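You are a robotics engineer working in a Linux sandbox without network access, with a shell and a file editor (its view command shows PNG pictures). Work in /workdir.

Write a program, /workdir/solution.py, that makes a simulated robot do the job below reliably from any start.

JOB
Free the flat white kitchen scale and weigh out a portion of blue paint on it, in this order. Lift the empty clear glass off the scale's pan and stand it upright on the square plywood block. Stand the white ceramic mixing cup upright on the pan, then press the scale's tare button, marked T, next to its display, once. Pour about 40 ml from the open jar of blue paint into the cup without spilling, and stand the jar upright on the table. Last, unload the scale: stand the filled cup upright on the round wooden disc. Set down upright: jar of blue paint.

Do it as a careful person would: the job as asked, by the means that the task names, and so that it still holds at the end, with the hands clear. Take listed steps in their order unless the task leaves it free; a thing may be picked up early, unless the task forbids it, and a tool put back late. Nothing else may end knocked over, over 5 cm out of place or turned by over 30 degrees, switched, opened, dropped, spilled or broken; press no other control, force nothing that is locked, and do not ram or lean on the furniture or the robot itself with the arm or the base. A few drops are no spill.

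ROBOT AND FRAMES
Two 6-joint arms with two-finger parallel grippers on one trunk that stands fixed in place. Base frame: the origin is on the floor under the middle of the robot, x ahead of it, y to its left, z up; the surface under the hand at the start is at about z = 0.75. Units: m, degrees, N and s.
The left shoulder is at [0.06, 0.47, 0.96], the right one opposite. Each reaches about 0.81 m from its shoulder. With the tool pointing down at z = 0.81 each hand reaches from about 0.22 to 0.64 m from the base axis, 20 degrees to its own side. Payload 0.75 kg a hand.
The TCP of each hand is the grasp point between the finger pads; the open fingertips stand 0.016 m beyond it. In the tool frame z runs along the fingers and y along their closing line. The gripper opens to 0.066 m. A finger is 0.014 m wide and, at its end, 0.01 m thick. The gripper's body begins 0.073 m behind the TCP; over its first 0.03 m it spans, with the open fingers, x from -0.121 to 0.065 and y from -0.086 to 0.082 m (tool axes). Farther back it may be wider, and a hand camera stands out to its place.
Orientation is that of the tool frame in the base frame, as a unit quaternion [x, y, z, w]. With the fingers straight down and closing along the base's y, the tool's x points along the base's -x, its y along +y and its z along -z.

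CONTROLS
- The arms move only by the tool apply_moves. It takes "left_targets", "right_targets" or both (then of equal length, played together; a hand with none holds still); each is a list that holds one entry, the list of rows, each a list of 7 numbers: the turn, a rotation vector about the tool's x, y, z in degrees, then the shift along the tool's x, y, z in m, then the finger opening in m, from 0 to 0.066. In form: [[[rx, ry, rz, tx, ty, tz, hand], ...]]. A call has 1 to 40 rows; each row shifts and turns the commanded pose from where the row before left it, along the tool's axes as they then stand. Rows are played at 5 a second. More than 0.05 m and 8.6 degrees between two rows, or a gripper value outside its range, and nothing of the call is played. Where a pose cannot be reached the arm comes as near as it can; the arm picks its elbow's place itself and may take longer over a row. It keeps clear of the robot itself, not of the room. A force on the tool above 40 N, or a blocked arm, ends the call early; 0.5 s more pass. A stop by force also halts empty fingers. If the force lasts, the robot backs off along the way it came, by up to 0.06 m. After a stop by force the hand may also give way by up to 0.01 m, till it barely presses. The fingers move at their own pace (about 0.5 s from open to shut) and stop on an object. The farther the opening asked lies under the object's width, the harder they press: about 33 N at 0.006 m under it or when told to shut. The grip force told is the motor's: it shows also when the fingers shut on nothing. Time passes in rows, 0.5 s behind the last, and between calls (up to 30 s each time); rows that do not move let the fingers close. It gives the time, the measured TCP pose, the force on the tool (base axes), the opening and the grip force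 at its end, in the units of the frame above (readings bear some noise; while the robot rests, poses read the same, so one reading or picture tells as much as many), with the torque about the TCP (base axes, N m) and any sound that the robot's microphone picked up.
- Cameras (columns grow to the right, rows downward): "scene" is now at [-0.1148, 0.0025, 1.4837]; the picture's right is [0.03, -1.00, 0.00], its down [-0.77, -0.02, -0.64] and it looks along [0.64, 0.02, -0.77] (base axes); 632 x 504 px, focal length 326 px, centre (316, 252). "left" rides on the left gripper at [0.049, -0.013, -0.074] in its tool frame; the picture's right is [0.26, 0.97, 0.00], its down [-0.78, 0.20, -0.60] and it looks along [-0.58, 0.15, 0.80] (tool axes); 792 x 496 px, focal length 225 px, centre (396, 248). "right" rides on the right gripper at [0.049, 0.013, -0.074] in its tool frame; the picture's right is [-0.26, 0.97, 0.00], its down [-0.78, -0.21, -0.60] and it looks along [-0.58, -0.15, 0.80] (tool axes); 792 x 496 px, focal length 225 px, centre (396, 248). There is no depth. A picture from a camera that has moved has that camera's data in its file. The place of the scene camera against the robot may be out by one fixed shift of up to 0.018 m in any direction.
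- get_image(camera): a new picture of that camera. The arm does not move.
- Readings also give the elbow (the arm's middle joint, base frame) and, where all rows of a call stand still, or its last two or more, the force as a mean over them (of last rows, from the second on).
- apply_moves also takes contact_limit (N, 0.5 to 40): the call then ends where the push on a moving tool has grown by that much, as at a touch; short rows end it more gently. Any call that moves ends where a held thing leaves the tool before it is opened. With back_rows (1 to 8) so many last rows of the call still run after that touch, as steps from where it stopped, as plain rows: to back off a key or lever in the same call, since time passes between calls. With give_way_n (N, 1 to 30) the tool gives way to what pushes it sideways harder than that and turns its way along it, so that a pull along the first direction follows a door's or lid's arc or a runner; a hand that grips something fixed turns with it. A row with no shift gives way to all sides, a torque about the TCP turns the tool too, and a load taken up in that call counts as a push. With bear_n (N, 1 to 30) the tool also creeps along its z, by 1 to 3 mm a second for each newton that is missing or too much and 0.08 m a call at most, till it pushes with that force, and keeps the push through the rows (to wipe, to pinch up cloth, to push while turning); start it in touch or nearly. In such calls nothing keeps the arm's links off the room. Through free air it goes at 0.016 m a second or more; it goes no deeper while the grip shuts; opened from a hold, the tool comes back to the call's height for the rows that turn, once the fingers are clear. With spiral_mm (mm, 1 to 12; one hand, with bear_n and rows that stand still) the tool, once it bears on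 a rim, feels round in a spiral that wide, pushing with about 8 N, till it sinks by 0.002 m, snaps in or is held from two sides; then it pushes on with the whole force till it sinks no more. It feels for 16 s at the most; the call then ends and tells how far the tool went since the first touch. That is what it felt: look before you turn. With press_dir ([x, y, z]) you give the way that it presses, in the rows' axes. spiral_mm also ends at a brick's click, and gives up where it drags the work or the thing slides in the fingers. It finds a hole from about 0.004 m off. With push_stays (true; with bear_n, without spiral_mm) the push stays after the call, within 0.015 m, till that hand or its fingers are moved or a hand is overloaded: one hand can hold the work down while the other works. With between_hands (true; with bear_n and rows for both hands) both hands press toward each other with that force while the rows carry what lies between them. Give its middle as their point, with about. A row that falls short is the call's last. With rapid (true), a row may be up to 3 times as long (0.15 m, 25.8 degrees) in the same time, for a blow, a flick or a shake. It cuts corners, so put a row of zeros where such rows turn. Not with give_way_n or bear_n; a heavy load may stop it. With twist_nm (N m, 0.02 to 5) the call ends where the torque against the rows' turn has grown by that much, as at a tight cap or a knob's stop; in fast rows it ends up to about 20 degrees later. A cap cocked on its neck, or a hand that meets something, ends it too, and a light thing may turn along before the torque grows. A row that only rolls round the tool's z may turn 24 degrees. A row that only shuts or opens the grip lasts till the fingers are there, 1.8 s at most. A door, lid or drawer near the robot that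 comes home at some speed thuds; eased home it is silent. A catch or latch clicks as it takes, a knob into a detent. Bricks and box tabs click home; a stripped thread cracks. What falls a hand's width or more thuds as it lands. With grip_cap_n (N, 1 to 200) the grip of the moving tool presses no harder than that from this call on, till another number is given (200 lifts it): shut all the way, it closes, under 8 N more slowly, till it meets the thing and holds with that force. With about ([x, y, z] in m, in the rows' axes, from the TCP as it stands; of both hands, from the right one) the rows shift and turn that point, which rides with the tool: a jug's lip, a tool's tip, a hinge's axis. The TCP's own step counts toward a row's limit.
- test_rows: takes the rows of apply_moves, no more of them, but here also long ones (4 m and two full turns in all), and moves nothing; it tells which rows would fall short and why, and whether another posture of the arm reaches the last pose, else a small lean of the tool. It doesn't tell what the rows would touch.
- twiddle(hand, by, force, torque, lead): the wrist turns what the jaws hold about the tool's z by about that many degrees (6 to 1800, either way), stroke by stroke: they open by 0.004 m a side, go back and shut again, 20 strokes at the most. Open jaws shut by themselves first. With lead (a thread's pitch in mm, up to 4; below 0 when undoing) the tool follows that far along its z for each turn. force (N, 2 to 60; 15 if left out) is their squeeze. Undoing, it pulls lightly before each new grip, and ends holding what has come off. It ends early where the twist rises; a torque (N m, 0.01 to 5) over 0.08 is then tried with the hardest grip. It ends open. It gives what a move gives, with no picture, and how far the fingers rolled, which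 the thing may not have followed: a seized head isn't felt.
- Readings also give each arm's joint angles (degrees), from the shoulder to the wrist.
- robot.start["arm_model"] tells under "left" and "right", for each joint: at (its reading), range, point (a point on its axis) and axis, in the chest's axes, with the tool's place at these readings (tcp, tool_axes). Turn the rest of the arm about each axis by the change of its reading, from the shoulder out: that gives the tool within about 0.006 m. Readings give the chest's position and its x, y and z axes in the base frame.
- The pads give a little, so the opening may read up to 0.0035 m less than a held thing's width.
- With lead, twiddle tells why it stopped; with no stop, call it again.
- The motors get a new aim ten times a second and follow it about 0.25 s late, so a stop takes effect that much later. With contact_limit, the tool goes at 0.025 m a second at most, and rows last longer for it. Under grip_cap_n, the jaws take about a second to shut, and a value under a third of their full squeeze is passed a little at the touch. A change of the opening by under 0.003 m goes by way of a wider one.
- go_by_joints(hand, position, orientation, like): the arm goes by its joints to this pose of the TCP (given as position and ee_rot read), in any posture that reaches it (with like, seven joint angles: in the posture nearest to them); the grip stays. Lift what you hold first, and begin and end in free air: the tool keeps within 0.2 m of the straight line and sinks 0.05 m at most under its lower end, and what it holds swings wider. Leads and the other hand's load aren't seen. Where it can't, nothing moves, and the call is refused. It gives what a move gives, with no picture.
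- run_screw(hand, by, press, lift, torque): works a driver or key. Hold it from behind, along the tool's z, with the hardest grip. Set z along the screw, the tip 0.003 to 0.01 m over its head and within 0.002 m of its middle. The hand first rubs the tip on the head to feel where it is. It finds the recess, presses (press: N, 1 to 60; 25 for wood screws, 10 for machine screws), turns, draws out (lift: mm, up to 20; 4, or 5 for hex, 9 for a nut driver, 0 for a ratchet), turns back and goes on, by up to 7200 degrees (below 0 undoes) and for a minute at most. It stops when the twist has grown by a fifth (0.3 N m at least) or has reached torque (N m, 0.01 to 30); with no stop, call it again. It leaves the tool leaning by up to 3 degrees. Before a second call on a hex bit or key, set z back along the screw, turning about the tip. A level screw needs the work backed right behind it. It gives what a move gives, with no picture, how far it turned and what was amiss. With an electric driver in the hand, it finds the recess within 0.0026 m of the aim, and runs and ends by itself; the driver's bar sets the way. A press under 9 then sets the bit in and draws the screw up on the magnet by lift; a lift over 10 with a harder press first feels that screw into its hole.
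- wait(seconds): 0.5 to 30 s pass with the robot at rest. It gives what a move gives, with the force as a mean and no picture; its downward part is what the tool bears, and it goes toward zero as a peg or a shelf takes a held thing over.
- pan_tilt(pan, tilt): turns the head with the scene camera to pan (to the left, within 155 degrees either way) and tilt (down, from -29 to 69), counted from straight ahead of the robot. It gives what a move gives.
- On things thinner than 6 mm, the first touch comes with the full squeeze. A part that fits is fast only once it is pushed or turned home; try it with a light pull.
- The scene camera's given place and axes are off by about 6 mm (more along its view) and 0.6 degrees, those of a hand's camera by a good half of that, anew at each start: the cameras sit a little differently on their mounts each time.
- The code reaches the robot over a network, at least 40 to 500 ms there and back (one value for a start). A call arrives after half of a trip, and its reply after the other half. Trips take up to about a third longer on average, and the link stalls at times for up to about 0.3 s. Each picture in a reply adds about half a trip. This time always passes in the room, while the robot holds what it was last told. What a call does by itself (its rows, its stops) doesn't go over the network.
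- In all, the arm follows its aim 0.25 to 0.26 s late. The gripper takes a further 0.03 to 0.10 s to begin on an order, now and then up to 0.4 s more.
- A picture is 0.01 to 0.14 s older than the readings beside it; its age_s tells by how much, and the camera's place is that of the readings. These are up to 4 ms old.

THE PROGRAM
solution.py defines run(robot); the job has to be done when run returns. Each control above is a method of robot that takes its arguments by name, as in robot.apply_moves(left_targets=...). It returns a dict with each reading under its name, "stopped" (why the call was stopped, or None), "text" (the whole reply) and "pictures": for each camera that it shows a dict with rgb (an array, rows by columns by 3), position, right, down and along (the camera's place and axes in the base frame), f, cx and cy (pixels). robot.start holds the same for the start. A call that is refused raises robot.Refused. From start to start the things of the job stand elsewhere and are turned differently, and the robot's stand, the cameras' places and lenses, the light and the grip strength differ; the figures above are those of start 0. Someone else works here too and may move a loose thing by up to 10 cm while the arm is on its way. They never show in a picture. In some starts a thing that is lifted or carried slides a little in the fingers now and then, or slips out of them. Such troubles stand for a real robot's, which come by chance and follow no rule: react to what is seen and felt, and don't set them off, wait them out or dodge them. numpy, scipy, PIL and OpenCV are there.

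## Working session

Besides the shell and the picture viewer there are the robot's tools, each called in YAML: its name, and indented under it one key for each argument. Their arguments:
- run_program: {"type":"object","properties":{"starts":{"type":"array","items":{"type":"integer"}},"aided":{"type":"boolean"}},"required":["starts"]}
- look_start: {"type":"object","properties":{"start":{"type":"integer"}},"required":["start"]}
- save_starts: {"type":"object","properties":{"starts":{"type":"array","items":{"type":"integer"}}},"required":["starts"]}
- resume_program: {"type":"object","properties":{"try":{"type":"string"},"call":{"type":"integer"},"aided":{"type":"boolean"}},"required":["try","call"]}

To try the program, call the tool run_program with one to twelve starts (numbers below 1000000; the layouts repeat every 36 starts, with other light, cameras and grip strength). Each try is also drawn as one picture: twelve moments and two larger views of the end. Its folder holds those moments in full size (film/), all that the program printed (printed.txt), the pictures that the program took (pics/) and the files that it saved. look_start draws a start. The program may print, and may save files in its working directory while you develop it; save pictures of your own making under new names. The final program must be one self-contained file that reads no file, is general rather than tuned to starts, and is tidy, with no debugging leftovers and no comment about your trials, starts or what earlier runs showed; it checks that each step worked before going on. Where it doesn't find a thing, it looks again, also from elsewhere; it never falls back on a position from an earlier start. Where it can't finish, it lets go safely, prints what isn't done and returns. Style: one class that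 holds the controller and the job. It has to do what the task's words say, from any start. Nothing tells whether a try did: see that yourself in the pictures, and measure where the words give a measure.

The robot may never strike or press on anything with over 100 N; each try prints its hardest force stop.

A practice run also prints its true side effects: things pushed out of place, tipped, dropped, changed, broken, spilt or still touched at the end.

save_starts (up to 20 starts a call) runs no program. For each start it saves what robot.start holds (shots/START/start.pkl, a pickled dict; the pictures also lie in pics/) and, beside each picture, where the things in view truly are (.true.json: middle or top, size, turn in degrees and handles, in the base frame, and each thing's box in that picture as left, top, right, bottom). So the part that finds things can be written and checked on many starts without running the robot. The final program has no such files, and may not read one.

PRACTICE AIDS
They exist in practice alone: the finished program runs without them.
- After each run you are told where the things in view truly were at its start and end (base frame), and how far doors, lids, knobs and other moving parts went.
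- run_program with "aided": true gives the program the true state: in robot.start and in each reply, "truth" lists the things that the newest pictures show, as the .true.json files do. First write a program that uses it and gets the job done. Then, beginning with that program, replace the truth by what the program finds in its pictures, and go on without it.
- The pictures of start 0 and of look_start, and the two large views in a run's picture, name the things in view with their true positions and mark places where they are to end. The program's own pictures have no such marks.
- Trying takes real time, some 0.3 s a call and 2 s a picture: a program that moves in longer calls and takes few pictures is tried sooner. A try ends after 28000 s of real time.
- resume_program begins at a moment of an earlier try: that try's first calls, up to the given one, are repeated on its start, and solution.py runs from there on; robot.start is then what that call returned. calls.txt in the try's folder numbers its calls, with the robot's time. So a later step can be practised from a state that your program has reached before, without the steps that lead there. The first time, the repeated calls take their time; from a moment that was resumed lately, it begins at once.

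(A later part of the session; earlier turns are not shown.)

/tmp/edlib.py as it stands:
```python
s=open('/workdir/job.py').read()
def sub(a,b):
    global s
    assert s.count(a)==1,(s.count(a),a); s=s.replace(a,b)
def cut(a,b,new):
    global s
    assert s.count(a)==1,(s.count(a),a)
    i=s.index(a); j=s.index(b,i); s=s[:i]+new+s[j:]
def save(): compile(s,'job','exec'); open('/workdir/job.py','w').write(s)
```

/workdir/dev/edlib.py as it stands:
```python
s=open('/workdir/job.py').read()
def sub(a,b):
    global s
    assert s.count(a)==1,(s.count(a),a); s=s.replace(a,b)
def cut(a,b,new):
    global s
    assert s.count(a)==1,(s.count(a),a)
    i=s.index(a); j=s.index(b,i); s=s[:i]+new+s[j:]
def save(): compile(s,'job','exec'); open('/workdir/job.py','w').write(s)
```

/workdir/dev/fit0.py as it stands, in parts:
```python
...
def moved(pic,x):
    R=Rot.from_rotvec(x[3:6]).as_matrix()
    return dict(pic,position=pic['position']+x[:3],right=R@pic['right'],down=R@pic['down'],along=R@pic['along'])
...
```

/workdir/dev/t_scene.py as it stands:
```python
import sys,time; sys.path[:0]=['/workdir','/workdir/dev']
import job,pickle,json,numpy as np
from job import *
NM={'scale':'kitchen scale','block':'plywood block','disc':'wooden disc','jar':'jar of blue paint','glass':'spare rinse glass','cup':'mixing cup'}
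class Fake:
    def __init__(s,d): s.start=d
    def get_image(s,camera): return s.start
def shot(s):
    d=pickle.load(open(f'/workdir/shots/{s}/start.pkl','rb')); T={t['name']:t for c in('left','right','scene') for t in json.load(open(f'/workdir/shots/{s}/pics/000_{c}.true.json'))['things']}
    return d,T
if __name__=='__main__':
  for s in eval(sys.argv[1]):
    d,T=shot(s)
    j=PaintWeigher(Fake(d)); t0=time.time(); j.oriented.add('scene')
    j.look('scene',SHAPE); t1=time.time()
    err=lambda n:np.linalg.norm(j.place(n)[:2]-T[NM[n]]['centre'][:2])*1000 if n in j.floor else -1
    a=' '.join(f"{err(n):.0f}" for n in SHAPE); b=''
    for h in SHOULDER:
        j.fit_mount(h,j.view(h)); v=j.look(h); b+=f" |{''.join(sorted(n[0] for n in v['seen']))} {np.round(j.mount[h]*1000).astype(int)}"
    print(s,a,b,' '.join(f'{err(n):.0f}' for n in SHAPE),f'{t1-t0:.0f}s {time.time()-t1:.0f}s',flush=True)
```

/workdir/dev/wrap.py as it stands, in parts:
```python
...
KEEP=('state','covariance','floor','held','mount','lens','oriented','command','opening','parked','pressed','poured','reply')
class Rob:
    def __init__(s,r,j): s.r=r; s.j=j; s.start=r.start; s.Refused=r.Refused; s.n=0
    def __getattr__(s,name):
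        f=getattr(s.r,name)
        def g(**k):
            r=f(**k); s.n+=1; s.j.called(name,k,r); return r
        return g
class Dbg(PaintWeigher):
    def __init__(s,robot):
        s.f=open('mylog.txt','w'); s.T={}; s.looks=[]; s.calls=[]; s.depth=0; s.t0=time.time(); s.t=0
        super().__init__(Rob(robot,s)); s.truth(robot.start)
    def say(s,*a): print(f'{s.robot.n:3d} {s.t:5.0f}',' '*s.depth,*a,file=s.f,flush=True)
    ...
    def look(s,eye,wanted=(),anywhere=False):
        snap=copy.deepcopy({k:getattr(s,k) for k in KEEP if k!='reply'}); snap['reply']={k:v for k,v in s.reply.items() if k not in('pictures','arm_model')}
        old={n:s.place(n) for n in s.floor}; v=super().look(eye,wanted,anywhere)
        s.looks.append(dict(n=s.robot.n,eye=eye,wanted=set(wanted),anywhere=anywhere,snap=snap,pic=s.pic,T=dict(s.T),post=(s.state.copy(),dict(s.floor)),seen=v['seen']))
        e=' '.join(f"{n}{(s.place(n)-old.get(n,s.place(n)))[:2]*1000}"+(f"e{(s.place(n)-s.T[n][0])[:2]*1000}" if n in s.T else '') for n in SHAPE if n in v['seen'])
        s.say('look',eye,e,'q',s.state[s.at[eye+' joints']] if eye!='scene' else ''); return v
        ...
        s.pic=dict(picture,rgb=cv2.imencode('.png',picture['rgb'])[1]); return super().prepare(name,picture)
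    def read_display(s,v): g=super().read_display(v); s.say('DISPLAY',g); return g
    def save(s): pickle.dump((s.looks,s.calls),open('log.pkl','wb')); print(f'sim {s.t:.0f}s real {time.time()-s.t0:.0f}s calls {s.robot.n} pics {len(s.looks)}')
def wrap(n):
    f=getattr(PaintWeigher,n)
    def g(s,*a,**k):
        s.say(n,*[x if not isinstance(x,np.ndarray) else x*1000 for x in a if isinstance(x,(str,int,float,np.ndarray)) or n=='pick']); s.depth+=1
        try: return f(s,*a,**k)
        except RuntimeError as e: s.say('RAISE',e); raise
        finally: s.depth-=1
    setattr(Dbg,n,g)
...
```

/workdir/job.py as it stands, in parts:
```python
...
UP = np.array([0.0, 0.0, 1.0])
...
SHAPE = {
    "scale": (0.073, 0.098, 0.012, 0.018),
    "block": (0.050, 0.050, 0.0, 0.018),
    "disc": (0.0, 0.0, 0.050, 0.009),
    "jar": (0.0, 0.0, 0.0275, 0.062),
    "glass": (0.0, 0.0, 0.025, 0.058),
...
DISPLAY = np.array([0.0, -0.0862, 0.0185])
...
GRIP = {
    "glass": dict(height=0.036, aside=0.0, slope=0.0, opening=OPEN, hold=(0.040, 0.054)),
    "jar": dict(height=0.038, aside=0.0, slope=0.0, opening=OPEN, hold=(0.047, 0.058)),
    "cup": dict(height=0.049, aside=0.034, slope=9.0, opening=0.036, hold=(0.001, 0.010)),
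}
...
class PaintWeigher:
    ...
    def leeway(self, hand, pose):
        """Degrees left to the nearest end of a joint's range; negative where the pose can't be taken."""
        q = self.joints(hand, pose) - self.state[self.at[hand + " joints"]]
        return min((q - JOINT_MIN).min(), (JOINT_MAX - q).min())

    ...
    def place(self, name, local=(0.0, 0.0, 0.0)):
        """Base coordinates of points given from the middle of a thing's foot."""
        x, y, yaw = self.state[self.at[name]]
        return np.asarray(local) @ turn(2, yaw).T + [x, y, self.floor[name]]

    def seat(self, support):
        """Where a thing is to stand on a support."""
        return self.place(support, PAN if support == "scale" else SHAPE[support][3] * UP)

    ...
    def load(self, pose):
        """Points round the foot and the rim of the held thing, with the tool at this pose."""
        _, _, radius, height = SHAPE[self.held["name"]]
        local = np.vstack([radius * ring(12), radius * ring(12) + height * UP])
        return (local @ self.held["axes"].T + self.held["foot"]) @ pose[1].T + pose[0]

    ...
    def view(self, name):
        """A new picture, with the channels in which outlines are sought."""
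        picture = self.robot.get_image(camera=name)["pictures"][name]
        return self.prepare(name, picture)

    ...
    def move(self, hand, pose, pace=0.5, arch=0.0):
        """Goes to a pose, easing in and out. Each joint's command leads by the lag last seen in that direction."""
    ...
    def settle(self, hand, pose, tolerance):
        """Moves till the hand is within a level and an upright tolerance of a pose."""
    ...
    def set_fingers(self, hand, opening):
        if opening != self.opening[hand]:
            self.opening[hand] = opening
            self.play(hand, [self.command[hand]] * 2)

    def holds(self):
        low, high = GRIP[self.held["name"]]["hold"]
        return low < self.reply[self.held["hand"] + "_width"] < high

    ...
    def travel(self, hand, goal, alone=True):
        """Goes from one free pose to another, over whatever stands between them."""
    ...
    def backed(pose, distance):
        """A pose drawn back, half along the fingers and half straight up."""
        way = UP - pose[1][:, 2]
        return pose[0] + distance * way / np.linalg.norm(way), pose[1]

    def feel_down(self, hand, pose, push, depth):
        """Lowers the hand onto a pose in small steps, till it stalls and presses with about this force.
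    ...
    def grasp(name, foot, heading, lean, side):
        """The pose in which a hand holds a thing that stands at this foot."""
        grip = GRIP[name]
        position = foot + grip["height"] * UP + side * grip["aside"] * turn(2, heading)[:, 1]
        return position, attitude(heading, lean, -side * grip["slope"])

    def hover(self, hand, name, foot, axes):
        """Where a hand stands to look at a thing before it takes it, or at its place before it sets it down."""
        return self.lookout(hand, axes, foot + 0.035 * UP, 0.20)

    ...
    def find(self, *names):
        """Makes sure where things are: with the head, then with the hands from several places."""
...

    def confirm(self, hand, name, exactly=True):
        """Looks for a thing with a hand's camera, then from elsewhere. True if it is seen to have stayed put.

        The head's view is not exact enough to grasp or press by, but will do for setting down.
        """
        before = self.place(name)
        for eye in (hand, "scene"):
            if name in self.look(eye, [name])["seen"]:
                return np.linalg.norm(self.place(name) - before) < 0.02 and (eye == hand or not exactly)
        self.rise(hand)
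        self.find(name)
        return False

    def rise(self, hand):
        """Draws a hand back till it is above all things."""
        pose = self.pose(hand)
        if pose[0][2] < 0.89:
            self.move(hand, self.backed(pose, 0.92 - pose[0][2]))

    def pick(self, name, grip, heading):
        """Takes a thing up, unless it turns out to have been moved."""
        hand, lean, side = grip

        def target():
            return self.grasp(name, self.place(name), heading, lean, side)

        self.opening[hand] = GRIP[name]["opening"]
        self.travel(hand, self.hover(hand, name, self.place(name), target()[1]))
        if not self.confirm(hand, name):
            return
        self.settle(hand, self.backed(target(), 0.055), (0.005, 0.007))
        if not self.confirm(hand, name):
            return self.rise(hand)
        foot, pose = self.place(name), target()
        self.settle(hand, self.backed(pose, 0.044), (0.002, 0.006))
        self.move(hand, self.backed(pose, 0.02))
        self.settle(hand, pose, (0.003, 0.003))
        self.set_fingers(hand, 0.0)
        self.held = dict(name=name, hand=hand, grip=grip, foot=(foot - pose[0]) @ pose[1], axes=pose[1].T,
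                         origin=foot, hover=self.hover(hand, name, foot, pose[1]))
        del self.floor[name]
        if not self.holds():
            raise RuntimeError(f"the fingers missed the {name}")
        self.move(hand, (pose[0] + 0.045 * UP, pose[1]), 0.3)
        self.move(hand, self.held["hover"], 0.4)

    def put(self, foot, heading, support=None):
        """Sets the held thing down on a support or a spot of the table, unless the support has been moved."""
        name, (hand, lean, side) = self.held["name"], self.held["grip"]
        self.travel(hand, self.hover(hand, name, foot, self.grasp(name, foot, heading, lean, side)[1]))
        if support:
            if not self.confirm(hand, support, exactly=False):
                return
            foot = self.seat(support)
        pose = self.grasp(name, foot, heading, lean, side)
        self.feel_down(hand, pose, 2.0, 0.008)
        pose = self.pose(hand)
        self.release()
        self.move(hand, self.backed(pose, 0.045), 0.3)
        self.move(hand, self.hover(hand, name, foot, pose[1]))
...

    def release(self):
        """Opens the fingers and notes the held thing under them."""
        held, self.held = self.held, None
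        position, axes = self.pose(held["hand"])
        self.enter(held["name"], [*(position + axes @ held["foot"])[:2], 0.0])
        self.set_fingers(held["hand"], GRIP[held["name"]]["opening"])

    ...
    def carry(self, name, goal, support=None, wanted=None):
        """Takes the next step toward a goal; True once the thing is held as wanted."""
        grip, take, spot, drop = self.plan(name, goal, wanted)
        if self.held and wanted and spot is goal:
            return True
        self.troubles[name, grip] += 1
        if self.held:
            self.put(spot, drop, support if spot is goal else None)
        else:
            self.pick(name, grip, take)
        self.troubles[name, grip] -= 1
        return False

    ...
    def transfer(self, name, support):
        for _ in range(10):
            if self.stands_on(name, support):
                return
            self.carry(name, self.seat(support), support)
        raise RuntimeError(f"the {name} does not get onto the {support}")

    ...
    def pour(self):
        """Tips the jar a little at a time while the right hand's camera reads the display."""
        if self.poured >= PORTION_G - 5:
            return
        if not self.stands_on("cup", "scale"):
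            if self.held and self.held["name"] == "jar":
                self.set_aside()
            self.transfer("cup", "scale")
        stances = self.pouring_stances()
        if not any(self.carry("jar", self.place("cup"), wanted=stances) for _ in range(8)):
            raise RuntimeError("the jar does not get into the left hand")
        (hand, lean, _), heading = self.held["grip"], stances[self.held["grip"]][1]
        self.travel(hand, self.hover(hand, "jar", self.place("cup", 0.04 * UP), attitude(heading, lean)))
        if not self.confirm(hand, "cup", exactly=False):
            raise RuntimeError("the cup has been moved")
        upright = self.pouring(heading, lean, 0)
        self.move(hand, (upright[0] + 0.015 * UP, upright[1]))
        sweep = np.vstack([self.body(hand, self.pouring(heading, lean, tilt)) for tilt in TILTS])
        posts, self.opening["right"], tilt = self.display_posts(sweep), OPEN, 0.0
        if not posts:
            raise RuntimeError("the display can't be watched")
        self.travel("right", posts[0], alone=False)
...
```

```bash
cd /workdir; python - <<'E'
exec(open('/workdir/dev/edlib.py').read())
cut("    def confirm(self","    def rise(self",'''    def confirm(self, hand, name, tolerance=0.02):
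        """Looks for a thing with a hand's camera, then from elsewhere. True if it is seen to have stayed put.

        The head's view is not exact enough to grasp or press by, but will do for setting down a load.
        """
        before, pose = self.place(name), self.pose(hand)
        for eye in (hand, "scene"):
            if name in self.look(eye, [name])["seen"]:
                return np.linalg.norm(self.place(name) - before) < tolerance and (eye == hand or bool(self.held))
        self.rise(hand)
        self.find(name)
        if not self.held or np.linalg.norm(self.place(name) - before) > tolerance:
            return False
        self.travel(hand, pose)
        return True

''')
cut("    def pick(self","    def release(self",'''    def pick(self, name, grip, heading):
        """Takes a thing up; False if it turns out to have been moved."""
        hand, lean, side = grip

        def target():
            return self.grasp(name, self.place(name), heading, lean, side)

        self.opening[hand] = GRIP[name]["opening"]
        self.travel(hand, self.hover(hand, name, self.place(name), target()[1]))
        if not self.confirm(hand, name):
            return False
        self.settle(hand, self.backed(target(), 0.055), (0.005, 0.007))
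        if not self.confirm(hand, name, 0.008):
            self.rise(hand)
            return False
        foot, pose = self.place(name), target()
        self.settle(hand, self.backed(pose, 0.044), (0.002, 0.006))
        self.move(hand, self.backed(pose, 0.02))
        self.settle(hand, pose, (0.003, 0.003))
        self.set_fingers(hand, 0.0)
        self.held = dict(name=name, hand=hand, grip=grip, foot=(foot - pose[0]) @ pose[1], axes=pose[1].T,
                         origin=foot, hover=self.hover(hand, name, foot, pose[1]))
        del self.floor[name]
        if not self.holds():
            raise RuntimeError(f"the fingers missed the {name}")
        self.view(hand)
        self.move(hand, (pose[0] + 0.045 * UP, pose[1]), 0.3)
        self.view(hand)
        self.move(hand, self.held["hover"], 0.4)
        self.view(hand)
        return True

    def put(self, foot, heading, support=None):
        """Sets the held thing down on a support or a spot of the table; False if the support has been moved."""
        name, (hand, lean, side) = self.held["name"], self.held["grip"]
        axes = self.grasp(name, foot, heading, lean, side)[1]
        mark = self.place("scale", DISPLAY) if support == "scale" else foot
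        hovers = [self.hover(hand, name, point, axes) for point in np.linspace(mark, foot, 4)]
        self.travel(hand, next((pose for pose in hovers if self.leeway(hand, pose) > 5), hovers[-1]))
        if support:
            if not self.confirm(hand, support):
                return False
            foot = self.seat(support)
        self.feel_down(hand, self.grasp(name, foot, heading, lean, side), 2.0, 0.008)
        pose = self.pose(hand)
        self.release()
        self.move(hand, self.backed(pose, 0.045), 0.3)
        self.move(hand, self.hover(hand, name, foot, pose[1]))
        self.confirm(hand, name)
        return True

''')
sub('''        if self.held:
            self.put(spot, drop, support if spot is goal else None)
        else:
            self.pick(name, grip, take)
        self.troubles[name, grip] -= 1
''','''        if self.put(spot, drop, support if spot is goal else None) if self.held else self.pick(name, grip, take):
            self.troubles[name, grip] -= 1
''')
sub('''        if not self.confirm(hand, "cup", exactly=False):''','''        if not self.confirm(hand, "cup"):''')
sub("        for _ in range(10):\n            if self.stands_on","        for _ in range(14):\n            if self.stands_on")
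sub("wanted=stances) for _ in range(8))","wanted=stances) for _ in range(12))")
save()
s=open('/workdir/dev/wrap.py').read()
s=s.replace("    def read_display(s,v)",'''    def view(s,name):
        v=super().view(name)
        if s.held and s.held['hand']==name:
            n=s.held['name']; tp,tR=s.pose(name); off=(s.T[n][0]-tp-tR@(s.held['foot']+s.held['axes']@UP*SHAPE[n][3]/2)) if n in s.T else None
            snap=copy.deepcopy({k:getattr(s,k) for k in KEEP if k!='reply'}); snap['reply']={k:v for k,v in s.reply.items() if k not in('pictures','arm_model')}
            first=not s.held.get('dev'); s.held['dev']=1; s.helds.append(dict(n=s.robot.n,eye=name,snap=snap,pic=s.pic,off=off,first=first))
            if first and FAKE:
                d=s.rng.choice([0,0,.006,.010,.014,.018])*(0.7 if n=='cup' else 1)
                if d:
                    h,s.held=s.held,None; s.say('FAKE slide',d); s.set_fingers(name,GRIP[n]['opening']); s.settle(name,(tp+d*UP,tR),(.002,.002)); s.set_fingers(name,0.0); s.held=h
        return v
    def read_display(s,v)''').replace("s.depth=0;","s.depth=0; s.helds=[]; s.rng=np.random.default_rng(int(abs(robot.start['left_position'][0])*1e4));").replace("open('log.pkl','wb'));","open('log.pkl','wb')); pickle.dump(s.helds,open('held.pkl','wb'));").replace("class Rob:","FAKE=True\nclass Rob:")
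open('/workdir/dev/wrap.py','w').write(s)
E
cd dev; cat t_plan.py | head -40; OMP_NUM_THREADS=1 timeout 500 python t_plan.py "range(36)" | cut -c1-220
```

```text
from t_scene import *
np.set_printoptions(precision=2,suppress=True,linewidth=200)
for s in eval(sys.argv[1]):
    d,T=shot(s); j=PaintWeigher(Fake(d)); t0=time.time()
    for h in SHOULDER: j.fit_mount(h,j.view(h))
    j.overview=j.view('scene')
    for n in SHAPE: j.enter(n,[*T[NM[n]]['centre'][:2],T[NM[n]]['yaw']])
    out=[]
    def do(n,goal,wanted=None):
        o=n[0]+':'
        for i in range(3):
            try: grip,take,spot,drop=j.plan(n,goal,wanted)
            except RuntimeError: o+='FAIL'; break
            o+=f" {grip[0][0]}{grip[1]}{'+-'[grip[2]<0] if n=='cup' else ''}({take-j.bearing(grip[0],j.place(n)):.0f},{j.stances(n,j.place(n))[grip][0]:.1f})"
            if spot is goal and wanted: break
            j.enter(n,[*spot[:2],0])
            if spot is goal: o+=f"[{j.stances(n,spot)[grip][0]:.1f}]"; break
        out.append(o)
    do('glass',j.seat('block')); do('cup',j.seat('scale')); W=j.pouring_stances(); do('jar',j.place('cup'),W)
    out.append(' '.join(f'{g[1]}:{c:.1f}@{h}' for g,(c,h) in W.items())); do('cup',j.seat('disc'))
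    print(s,' | '.join(out),f'{time.time()-t0:.0f}s',flush=True)
0 g: r45(0,1.2)[1.3] | c: l10+(0,0.3)[0.6] | j: l45(0,1.8) | 20:1.1@30 30:0.7@30 38:0.5@30 45:0.4@20 | c: l20+(0,0.6)[0.8] 5s
1 g: l38(-48,1.2)[1.0] | c: l0+(0,0.2)[0.5] | j: l45(24,1.2) | 20:0.7@30 30:0.5@30 38:0.4@10 45:0.2@0 | c: l10+(0,0.6)[0.7] 4s
2 g: l30(-36,1.1)[0.9] | c: l0+(0,0.2)[0.5] | j: l38(12,1.1) | 20:0.7@30 30:0.5@30 38:0.4@10 45:0.2@0 | c: l20-(0,0.7)[0.8] 4s
3 g: r45(0,1.2)[1.2] | c: l0+(0,0.2)[0.7] | j: l45(24,0.9) | 20:1.1@30 30:0.7@30 38:0.5@30 45:0.4@20 | c: l20+(0,0.6)[0.7] 5s
4 g: l10(0,0.8) r0(0,0.5)[0.7] | c: l0+(0,0.2)[0.5] | j: l45(24,0.8) | 20:0.7@30 30:0.5@10 38:0.3@0 45:0.2@0 | c: l0+(0,0.5)[0.6] 13s
5 g: l45(48,1.2)[1.2] | c: l0+(0,0.4)[0.5] | j: l45(0,1.4) | 20:0.7@30 30:0.5@20 38:0.3@0 45:0.2@0 | c: l20-(0,0.7)[0.7] 6s
6 g: l10(0,0.8) r10(0,0.4)[0.8] | c: l0+(0,0.2)[0.5] | j: l45(24,1.1) | 20:0.8@30 30:0.6@30 38:0.4@10 45:0.3@0 | c: l10+(0,0.6)[0.6] 15s
7 g: l38(-36,1.2)[1.1] | c: l0+(0,0.3)[0.5] | j: l38(0,0.9) | 20:0.7@30 30:0.5@10 38:0.3@0 45:0.2@0 | c: l10-(0,0.6)[0.6] 5s
8 g: r38(0,1.6)[1.4] | c: l0+(0,0.2)[0.7] | j: l45(24,1.0) | 20:1.1@30 30:0.7@30 38:0.5@30 45:0.4@20 | c: l30-(12,0.8)[0.9] 5s
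9 g: l45(-48,1.2)[1.7] | c: l0+(0,0.4)[0.5] | j: l20(60,0.8) | 20:0.7@30 30:0.5@30 38:0.4@10 45:0.2@0 | c: l10-(0,0.6)[0.7] 4s
10 g: r45(0,1.9)[1.2] | c: l0+(-60,1.1)[0.5] | j: l45(60,1.1) | 20:0.7@30 30:0.5@20 38:0.3@0 45:0.2@0 | c: l0-(0,0.5)[0.5] 5s
11 g: l20(0,1.1)[1.2] | c: l0-(48,1.0)[0.5] | j: l45(36,1.0) | 20:0.7@30 30:0.5@10 38:0.3@0 45:0.2@0 | c: l0+(0,0.5)[0.5] 6s
12 g: r45(0,1.9)[1.3] | c: l0+(-60,1.1)[0.5] | j: l45(24,1.0) | 20:0.7@30 30:0.5@20 38:0.3@0 45:0.2@0 | c: l0+(0,0.5)[0.5] 4s
13 g: l10(0,0.8) r0(0,0.4)[0.7] | c: l0+(0,0.3)[0.5] | j: l45(24,1.0) | 20:0.7@30 30:0.5@20 38:0.3@0 45:0.2@0 | c: l0-(0,0.5)[0.5] 9s
14 g: l38(-48,1.2)[1.7] | c: l0+(-12,0.9)[0.5] | j: l30(-24,0.9) | 20:0.7@30 30:0.5@20 38:0.3@0 45:0.2@0 | c: l10+(0,0.6)[0.6] 4s
15 g: r45(0,1.2)[1.3] | c: l0+(0,0.3)[0.7] | j: r10(0,0.4) l45(24,0.9) | 20:1.1@30 30:0.7@30 38:0.5@30 45:0.4@20 | c: l10+(0,0.6)[0.6] 7s
16 g: r38(0,1.1)[1.2] | c: l0+(0,0.6)[0.5] | j: l38(24,0.8) | 20:0.7@30 30:0.6@20 38:0.4@0 45:0.3@0 | c: l10+(0,0.5)[0.6] 3s
17 g: l20(0,0.9)[1.1] | c: l0+(0,0.3)[0.5] | j: r10(12,0.5) l38(-12,1.1) | 20:0.7@30 30:0.6@20 38:0.4@0 45:0.3@0 | c: l10+(0,0.5)[0.6] 4s
18 g: r45(0,1.9)[1.2] | c: l0-(24,0.7)[0.5] | j: l45(36,1.0) | 20:0.7@30 30:0.5@20 38:0.3@0 45:0.2@0 | c: l10-(0,0.6)[0.8] 3s
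19 g: l30(-36,1.1)[1.0] | c: l0+(0,0.2)[0.7] | j: r0(0,0.5) l45(-24,1.4) | 20:1.1@30 30:0.7@30 38:0.5@30 45:0.4@20 | c: l20-(0,0.6)[0.8] 5s
20 g: l10(0,0.8) r0(0,0.5)[0.7] | c: l0+(0,0.3)[0.5] | j: l38(24,0.8) | 20:0.8@30 30:0.6@30 38:0.4@10 45:0.3@0 | c: l0-(0,0.5)[0.5] 9s
21 g: l30(-48,1.1)[1.1] | c: l0+(0,0.3)[0.5] | j: l45(24,1.3) | 20:0.7@30 30:0.5@20 38:0.3@0 45:0.2@0 | c: l0+(0,0.5)[0.5] 3s
22 g: l45(48,1.2)[1.5] | c: l0+(0,0.5)[0.5] | j: l45(36,1.0) | 20:0.7@30 30:0.5@20 38:0.3@0 45:0.2@0 | c: l10-(0,0.6)[0.7] 3s
23 g: l45(-48,1.2)[2.0] | c: l0+(0,0.3)[0.5] | j: l38(24,0.9) | 20:0.7@30 30:0.5@30 38:0.4@10 45:0.2@0 | c: l0+(0,0.5)[0.5] 3s
24 g: r45(0,1.9)[1.2] | c: l0+(0,0.2)[0.5] | j: l38(24,0.8) | 20:0.7@30 30:0.5@20 38:0.3@0 45:0.2@0 | c: l10-(0,0.6)[0.6] 3s
25 g: l10(0,0.8) r0(0,0.4)[0.8] | c: l0+(0,0.2)[0.5] | j: l45(-36,1.2) | 20:0.7@30 30:0.5@20 38:0.3@0 45:0.2@0 | c: l10-(0,0.6)[0.6] 6s
26 g: l20(0,0.9)[0.9] | c: l0+(-12,0.7)[0.5] | j: l45(-24,2.6) | 20:0.7@30 30:0.5@30 38:0.4@10 45:0.2@0 | c: l10+(0,0.6)[0.6] 3s
27 g: l10(0,0.8) r0(-12,0.6)[0.7] | c: l0+(0,0.3)[0.5] | j: l45(24,1.1) | 20:0.8@30 30:0.6@30 38:0.4@10 45:0.3@0 | c: l10-(0,0.6)[0.6] 10s
28 g: r30(0,1.0)[1.2] | c: l0+(0,0.6)[0.5] | j: l38(12,0.9) | 20:0.7@20 30:0.5@10 38:0.3@0 45:0.2@0 | c: l0-(0,0.5)[0.5] 6s
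29 g: l20(0,0.9)[1.0] | c: l0+(0,0.4)[0.5] | j: l45(-24,1.4) | 20:0.7@30 30:0.5@30 38:0.4@10 45:0.2@0 | c: l20-(0,0.7)[0.8] 5s
30 g: l20(0,1.1) r0(0,0.5)[0.7] | c: l0+(0,0.4)[0.5] | j: l20(60,0.8) | 20:0.7@30 30:0.5@10 38:0.3@0 45:0.2@0 | c: l10-(0,0.6)[0.7] 13s
31 g: l20(0,0.9)[1.4] | c: l0+(0,0.3)[0.5] | j: l45(0,1.4) | 20:0.7@30 30:0.5@30 38:0.4@10 45:0.2@0 | c: l10-(0,0.6)[0.7] 5s
32 g: l20(0,0.9)[1.0] | c: l0+(0,0.2)[0.5] | j: l38(24,0.9) | 20:0.7@30 30:0.5@30 38:0.4@10 45:0.2@0 | c: l20-(0,0.7)[1.0] 5s
33 g: l38(-36,1.1)[1.2] | c: l0+(0,0.2)[0.7] | j: r10(0,0.4) l45(24,1.0) | 20:1.1@30 30:0.7@30 38:0.5@30 45:0.4@20 | c: l10-(0,0.6)[0.7] 11s
34 g: r45(0,1.9)[1.2] | c: l0+(0,0.2)[0.5] | j: l45(24,1.1) | 20:0.7@30 30:0.5@20 38:0.3@0 45:0.2@0 | c: l10-(0,0.6)[0.6] 6s
35 g: l30(-36,1.1)[1.0] | c: l0+(0,0.6)[0.5] | j: l38(24,0.9) | 20:0.7@30 30:0.5@30 38:0.4@10 45:0.2@0 | c: l20-(0,0.7)[0.9] 4s
```

run_program:
  starts: [59,60,61,63,64,65,116,127]
  aided: true

```text
start 59: the program ran to its end; ended at 448 s after 208 calls; force stops 0; side effects: none; picture: runs/017_start59/film.png
truly, at the start (base frame, m): spare rinse glass middle [0.45, 0.218, 0.797], turned -90.0 degrees; plywood block middle [0.299, -0.208, 0.759], turned 135.0 degrees; mixing cup middle [0.314, 0.376, 0.776], turned -14.0 degrees; kitchen scale pan top [0.45, 0.218, 0.768], turned 0.0 degrees; jar of blue paint middle [0.523, 0.008, 0.781], turned 52.0 degrees; white table top [0.669, -0.362, 0.75], turned -90.0 degrees; wooden disc middle [0.532, 0.457, 0.754], turned 93.0 degrees; kitchen scale middle [0.45, 0.2, 0.759], turned 0.0 degrees
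truly, at the end (base frame, m): spare rinse glass middle [0.301, -0.207, 0.797], turned -128.0 degrees; plywood block middle [0.3, -0.207, 0.759], turned 135.0 degrees; mixing cup middle [0.537, 0.461, 0.785], turned -1.0 degrees; kitchen scale pan top [0.45, 0.218, 0.768], turned 0.0 degrees; jar of blue paint middle [0.526, 0.01, 0.781], turned 52.0 degrees; white table top [0.669, -0.362, 0.75], turned -90.0 degrees; wooden disc middle [0.533, 0.456, 0.754], turned 93.0 degrees
truly, parts that move: black turntable turns from 0 (shut) to 360 (open) degrees: -0 at the start, -0 to -0 on the way, -0 at the end; kitchen scale tare button slides from 0 (shut) to 2 (open) mm: -0 at the start, -0 to 2 on the way, -0 at the end
Done, with 51 g of paint in the cup.
sim 447s real 1214s calls 208 pics 42

start 60: the program ran to its end; ended at 375 s after 196 calls; force stops 0; side effects: none; picture: runs/017_start60/film.png
truly, at the start (base frame, m): spare rinse glass middle [0.4, 0.168, 0.797], turned -90.0 degrees; plywood block middle [0.352, -0.197, 0.759], turned 68.0 degrees; mixing cup middle [0.358, 0.405, 0.776], turned -149.0 degrees; kitchen scale pan top [0.4, 0.168, 0.768], turned 0.0 degrees; kitchen scale tare button middle [0.455, 0.064, 0.769], slid to -0.0 (shut 0.0, open 0.002); jar of blue paint middle [0.448, -0.04, 0.781], turned 179.0 degrees; white table top [0.619, -0.412, 0.75], turned -90.0 degrees; wooden disc middle [0.614, 0.337, 0.754], turned 23.0 degrees; kitchen scale middle [0.4, 0.15, 0.759], turned 0.0 degrees
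truly, at the end (base frame, m): spare rinse glass middle [0.359, -0.198, 0.797], turned -160.0 degrees; plywood block middle [0.355, -0.195, 0.759], turned 68.0 degrees; mixing cup middle [0.622, 0.337, 0.785], turned -157.0 degrees; kitchen scale pan top [0.4, 0.168, 0.768], turned 0.0 degrees; jar of blue paint middle [0.451, -0.04, 0.781], turned 179.0 degrees; white table top [0.619, -0.412, 0.75], turned -90.0 degrees; wooden disc middle [0.618, 0.338, 0.754], turned 23.0 degrees
truly, parts that move: kitchen scale tare button slides from 0 (shut) to 2 (open) mm: -0 at the start, -0 to 2 on the way, -0 at the end; black turntable turns from 0 (shut) to 360 (open) degrees: -0 at the start, -0 to -0 on the way, -0 at the end
Done, with 53 g of paint in the cup.
sim 375s real 1109s calls 196 pics 45

start 61: the program ran to its end; ended at 429 s after 186 calls; force stops 1, the hardest at 40 N; side effects: none; picture: runs/017_start61/film.png
truly, at the start (base frame, m): spare rinse glass middle [0.4, 0.168, 0.797], turned -90.0 degrees; plywood block middle [0.289, -0.297, 0.759], turned 66.0 degrees; mixing cup middle [0.364, 0.401, 0.776], turned -174.0 degrees; kitchen scale pan top [0.4, 0.168, 0.768], turned 0.0 degrees; kitchen scale tare button middle [0.455, 0.064, 0.769], slid to -0.0 (shut 0.0, open 0.002); jar of blue paint middle [0.286, -0.116, 0.781], turned 96.0 degrees; white table top [0.619, -0.412, 0.75], turned -90.0 degrees; wooden disc middle [0.583, 0.298, 0.754], turned -119.0 degrees; kitchen scale middle [0.4, 0.15, 0.759], turned 0.0 degrees; black turntable middle [0.686, -0.132, 0.813], turned to -0.0 degrees (shut 0.0, open 360.0); rinse glass middle [0.635, -0.324, 0.779], turned -105.0 degrees
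truly, at the end (base frame, m): spare rinse glass middle [0.286, -0.302, 0.797], turned -58.0 degrees; plywood block middle [0.291, -0.295, 0.759], turned 66.0 degrees; mixing cup middle [0.59, 0.3, 0.785], turned -171.0 degrees; kitchen scale pan top [0.4, 0.168, 0.768], turned 0.0 degrees; jar of blue paint middle [0.289, -0.117, 0.781], turned 89.0 degrees; white table top [0.619, -0.412, 0.75], turned -90.0 degrees; wooden disc middle [0.584, 0.297, 0.754], turned -119.0 degrees; rinse glass middle [0.635, -0.324, 0.779], turned -105.0 degrees
truly, parts that move: kitchen scale tare button slides from 0 (shut) to 2 (open) mm: -0 at the start, -0 to 2 on the way, -0 at the end; black turntable turns from 0 (shut) to 360 (open) degrees: -0 at the start, -0 to -0 on the way, -0 at the end
Trouble (stand the glass on the block): the right hand was stopped (stopped in row 3 (right hand): the force on the tool passed its limit at 40 N (the readings are from after the stop); the commanded pose is now the measured one)
Done, with 53 g of paint in the cup.
sim 428s real 1258s calls 186 pics 41

start 63: the program ran to its end; ended at 466 s after 227 calls; force stops 2, the hardest at 40 N; side effects: none; picture: runs/017_start63/film.png
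truly, at the start (base frame, m): spare rinse glass middle [0.45, 0.168, 0.797], turned -90.0 degrees; plywood block middle [0.356, -0.226, 0.759], turned 167.0 degrees; mixing cup middle [0.326, 0.384, 0.776], turned -84.0 degrees; kitchen scale pan top [0.45, 0.168, 0.768], turned 0.0 degrees; jar of blue paint middle [0.408, -0.011, 0.781], turned -126.0 degrees; white table top [0.669, -0.412, 0.75], turned -90.0 degrees; wooden disc middle [0.593, 0.405, 0.754], turned 5.0 degrees; kitchen scale middle [0.45, 0.15, 0.759], turned 0.0 degrees; black turntable middle [0.736, -0.132, 0.813], turned to -0.0 degrees (shut 0.0, open 360.0)
truly, at the end (base frame, m): spare rinse glass middle [0.359, -0.227, 0.797], turned -112.0 degrees; plywood block middle [0.357, -0.226, 0.759], turned 167.0 degrees; mixing cup middle [0.598, 0.404, 0.785], turned -81.0 degrees; kitchen scale pan top [0.45, 0.168, 0.768], turned 0.0 degrees; jar of blue paint middle [0.405, -0.041, 0.781], turned -124.0 degrees; white table top [0.669, -0.412, 0.75], turned -90.0 degrees; wooden disc middle [0.595, 0.405, 0.754], turned 5.0 degrees
truly, parts that move: black turntable turns from 0 (shut) to 360 (open) degrees: -0 at the start, -0 to -0 on the way, -0 at the end; kitchen scale tare button slides from 0 (shut) to 2 (open) mm: -0 at the start, -0 to 2 on the way, -0 at the end
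Trouble (tare the scale): the left hand was stopped (stopped in row 3 (left hand): the force on the tool passed its limit at 40 N (the readings are from after the stop); the commanded pose is now the measured one)
Trouble (tare the scale): the left hand was stopped (stopped in row 4 (left hand): the force on the tool passed its limit at 40 N (the readings are from after the stop); the commanded pose is now the measured one)
Done, with 50 g of paint in the cup.
sim 465s real 1226s calls 227 pics 47

start 64: the program ran to its end; ended at 383 s after 196 calls; force stops 1, the hardest at 40 N; side effects: none; picture: runs/017_start64/film.png
truly, at the start (base frame, m): spare rinse glass middle [0.35, 0.118, 0.797], turned -90.0 degrees; plywood block middle [0.329, -0.22, 0.759], turned -140.0 degrees; mixing cup middle [0.264, 0.362, 0.776], turned 16.0 degrees; kitchen scale pan top [0.35, 0.118, 0.768], turned 0.0 degrees; kitchen scale tare button middle [0.405, 0.014, 0.769], slid to -0.0 (shut 0.0, open 0.002); jar of blue paint middle [0.428, -0.077, 0.781], turned -74.0 degrees; white table top [0.569, -0.462, 0.75], turned -90.0 degrees; wooden disc middle [0.428, 0.378, 0.754], turned 53.0 degrees; kitchen scale middle [0.35, 0.1, 0.759], turned 0.0 degrees; black turntable middle [0.636, -0.182, 0.813], turned to -0.0 degrees (shut 0.0, open 360.0)
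truly, at the end (base frame, m): spare rinse glass middle [0.321, -0.219, 0.797], turned -153.0 degrees; plywood block middle [0.329, -0.218, 0.759], turned -140.0 degrees; mixing cup middle [0.43, 0.377, 0.785], turned 32.0 degrees; kitchen scale pan top [0.35, 0.118, 0.768], turned 0.0 degrees; kitchen scale tare button middle [0.405, 0.014, 0.769], slid to -0.0 (shut 0.0, open 0.002); jar of blue paint middle [0.431, -0.079, 0.781], turned -72.0 degrees; white table top [0.569, -0.462, 0.75], turned -90.0 degrees; wooden disc middle [0.428, 0.378, 0.754], turned 53.0 degrees; rinse glass middle [0.585, -0.374, 0.779], turned -105.0 degrees
truly, parts that move: kitchen scale tare button slides from 0 (shut) to 2 (open) mm: -0 at the start, -0 to 2 on the way, -0 at the end; black turntable turns from 0 (shut) to 360 (open) degrees: -0 at the start, -0 to -0 on the way, -0 at the end
Trouble (stand the glass on the block): the right hand was stopped (stopped in row 2 (right hand): the force on the tool passed its limit at 40 N (the readings are from after the stop); the commanded pose is now the measured one)
Done, with 54 g of paint in the cup.
sim 383s real 1201s calls 196 pics 44

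start 65: the program ran to its end; ended at 341 s after 194 calls; force stops 0; side effects: none; picture: runs/017_start65/film.png
truly, at the start (base frame, m): spare rinse glass middle [0.45, 0.218, 0.797], turned -90.0 degrees; plywood block middle [0.281, -0.08, 0.759], turned 16.0 degrees; mixing cup middle [0.311, 0.419, 0.776], turned -42.0 degrees; kitchen scale pan top [0.45, 0.218, 0.768], turned 0.0 degrees; kitchen scale tare button middle [0.505, 0.114, 0.769], slid to -0.0 (shut 0.0, open 0.002); jar of blue paint middle [0.439, -0.095, 0.781], turned -132.0 degrees; white table top [0.669, -0.362, 0.75], turned -90.0 degrees; wooden disc middle [0.692, 0.383, 0.754], turned -2.0 degrees; kitchen scale middle [0.45, 0.2, 0.759], turned 0.0 degrees
truly, at the end (base frame, m): spare rinse glass middle [0.281, -0.078, 0.797], turned -150.0 degrees; plywood block middle [0.281, -0.081, 0.759], turned 16.0 degrees; mixing cup middle [0.704, 0.377, 0.785], turned -49.0 degrees; kitchen scale pan top [0.45, 0.218, 0.768], turned 0.0 degrees; jar of blue paint middle [0.442, -0.096, 0.781], turned -132.0 degrees; white table top [0.669, -0.362, 0.75], turned -90.0 degrees; wooden disc middle [0.697, 0.383, 0.754], turned -3.0 degrees
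truly, parts that move: kitchen scale tare button slides from 0 (shut) to 2 (open) mm: -0 at the start, -0 to 2 on the way, -0 at the end; black turntable turns from 0 (shut) to 360 (open) degrees: -0 at the start, -0 to -0 on the way, -0 at the end
Done, with 54 g of paint in the cup.
sim 341s real 992s calls 194 pics 43

start 116: the program ran to its end; ended at 1029 s after 355 calls; force stops 0; side effects: mixing cup tipped; spilled 43 ml or g; something was spilt; picture: runs/017_start116/film.png
truly, at the start (base frame, m): spare rinse glass middle [0.45, 0.118, 0.797], turned -90.0 degrees; plywood block middle [0.262, -0.276, 0.759], turned -145.0 degrees; mixing cup middle [0.385, 0.368, 0.776], turned -46.0 degrees; kitchen scale pan top [0.45, 0.118, 0.768], turned 0.0 degrees; jar of blue paint middle [0.404, -0.066, 0.781], turned -83.0 degrees; white table top [0.669, -0.462, 0.75], turned -90.0 degrees; wooden disc middle [0.669, 0.179, 0.754], turned 114.0 degrees; kitchen scale middle [0.45, 0.1, 0.759], turned 0.0 degrees
truly, at the end (base frame, m): spare rinse glass middle [0.263, -0.273, 0.797], turned -45.0 degrees; plywood block middle [0.263, -0.274, 0.759], turned -145.0 degrees; mixing cup middle [0.499, 0.111, 0.799], turned -60.0 degrees; kitchen scale pan top [0.447, 0.117, 0.768], turned -2.0 degrees; kitchen scale tare button middle [0.499, 0.011, 0.769], slid to -0.0 (shut 0.0, open 0.002); jar of blue paint middle [0.411, -0.068, 0.781], turned -83.0 degrees; white table top [0.669, -0.462, 0.75], turned -90.0 degrees; wooden disc middle [0.669, 0.179, 0.754], turned 114.0 degrees
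truly, parts that move: black turntable turns from 0 (shut) to 360 (open) degrees: -0 at the start, -0 to -0 on the way, -0 at the end; kitchen scale tare button slides from 0 (shut) to 2 (open) mm: -0 at the start, -0 to 2 on the way, -0 at the end
Trouble (stand the cup on the pan): the left hand was stopped (stopped in row 10 (left hand): the held thing left the tool; the commanded pose is now the measured one)
Trouble (pour the paint): the scale's display can't be read
Trouble (stand the cup on the disc): the cup does not get onto the disc
Trouble (stand the cup on the disc): the cup does not get onto the disc
Trouble (stand the cup on the disc): the cup does not get onto the disc
Trouble (stand the cup on the disc): the cup does not get onto the disc
Not done: stand the cup on the disc; check the result
sim 1028s real 2492s calls 355 pics 166

start 127: the program ran to its end; ended at 441 s after 218 calls; force stops 0; side effects: none; picture: runs/017_start127/film.png
truly, at the start (base frame, m): spare rinse glass middle [0.45, 0.118, 0.797], turned -90.0 degrees; plywood block middle [0.311, -0.138, 0.759], turned 125.0 degrees; mixing cup middle [0.366, 0.34, 0.776], turned -176.0 degrees; kitchen scale pan top [0.45, 0.118, 0.768], turned 0.0 degrees; kitchen scale tare button middle [0.505, 0.014, 0.769], slid to -0.0 (shut 0.0, open 0.002); jar of blue paint middle [0.45, -0.134, 0.781], turned -69.0 degrees; white table top [0.669, -0.462, 0.75], turned -90.0 degrees; wooden disc middle [0.667, 0.265, 0.754], turned -35.0 degrees; kitchen scale middle [0.45, 0.1, 0.759], turned 0.0 degrees
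truly, at the end (base frame, m): spare rinse glass middle [0.317, -0.144, 0.797], turned -79.0 degrees; plywood block middle [0.313, -0.142, 0.759], turned 125.0 degrees; mixing cup middle [0.678, 0.263, 0.785], turned 165.0 degrees; kitchen scale pan top [0.45, 0.118, 0.768], turned 0.0 degrees; jar of blue paint middle [0.282, -0.009, 0.781], turned -19.0 degrees; white table top [0.669, -0.462, 0.75], turned -90.0 degrees; wooden disc middle [0.673, 0.265, 0.754], turned -35.0 degrees
truly, parts that move: kitchen scale tare button slides from 0 (shut) to 2 (open) mm: -0 at the start, -0 to 2 on the way, -0 at the end; black turntable turns from 0 (shut) to 360 (open) degrees: -0 at the start, -0 to -0 on the way, -0 at the end
Done, with 52 g of paint in the cup.
sim 440s real 1205s calls 218 pics 43
```

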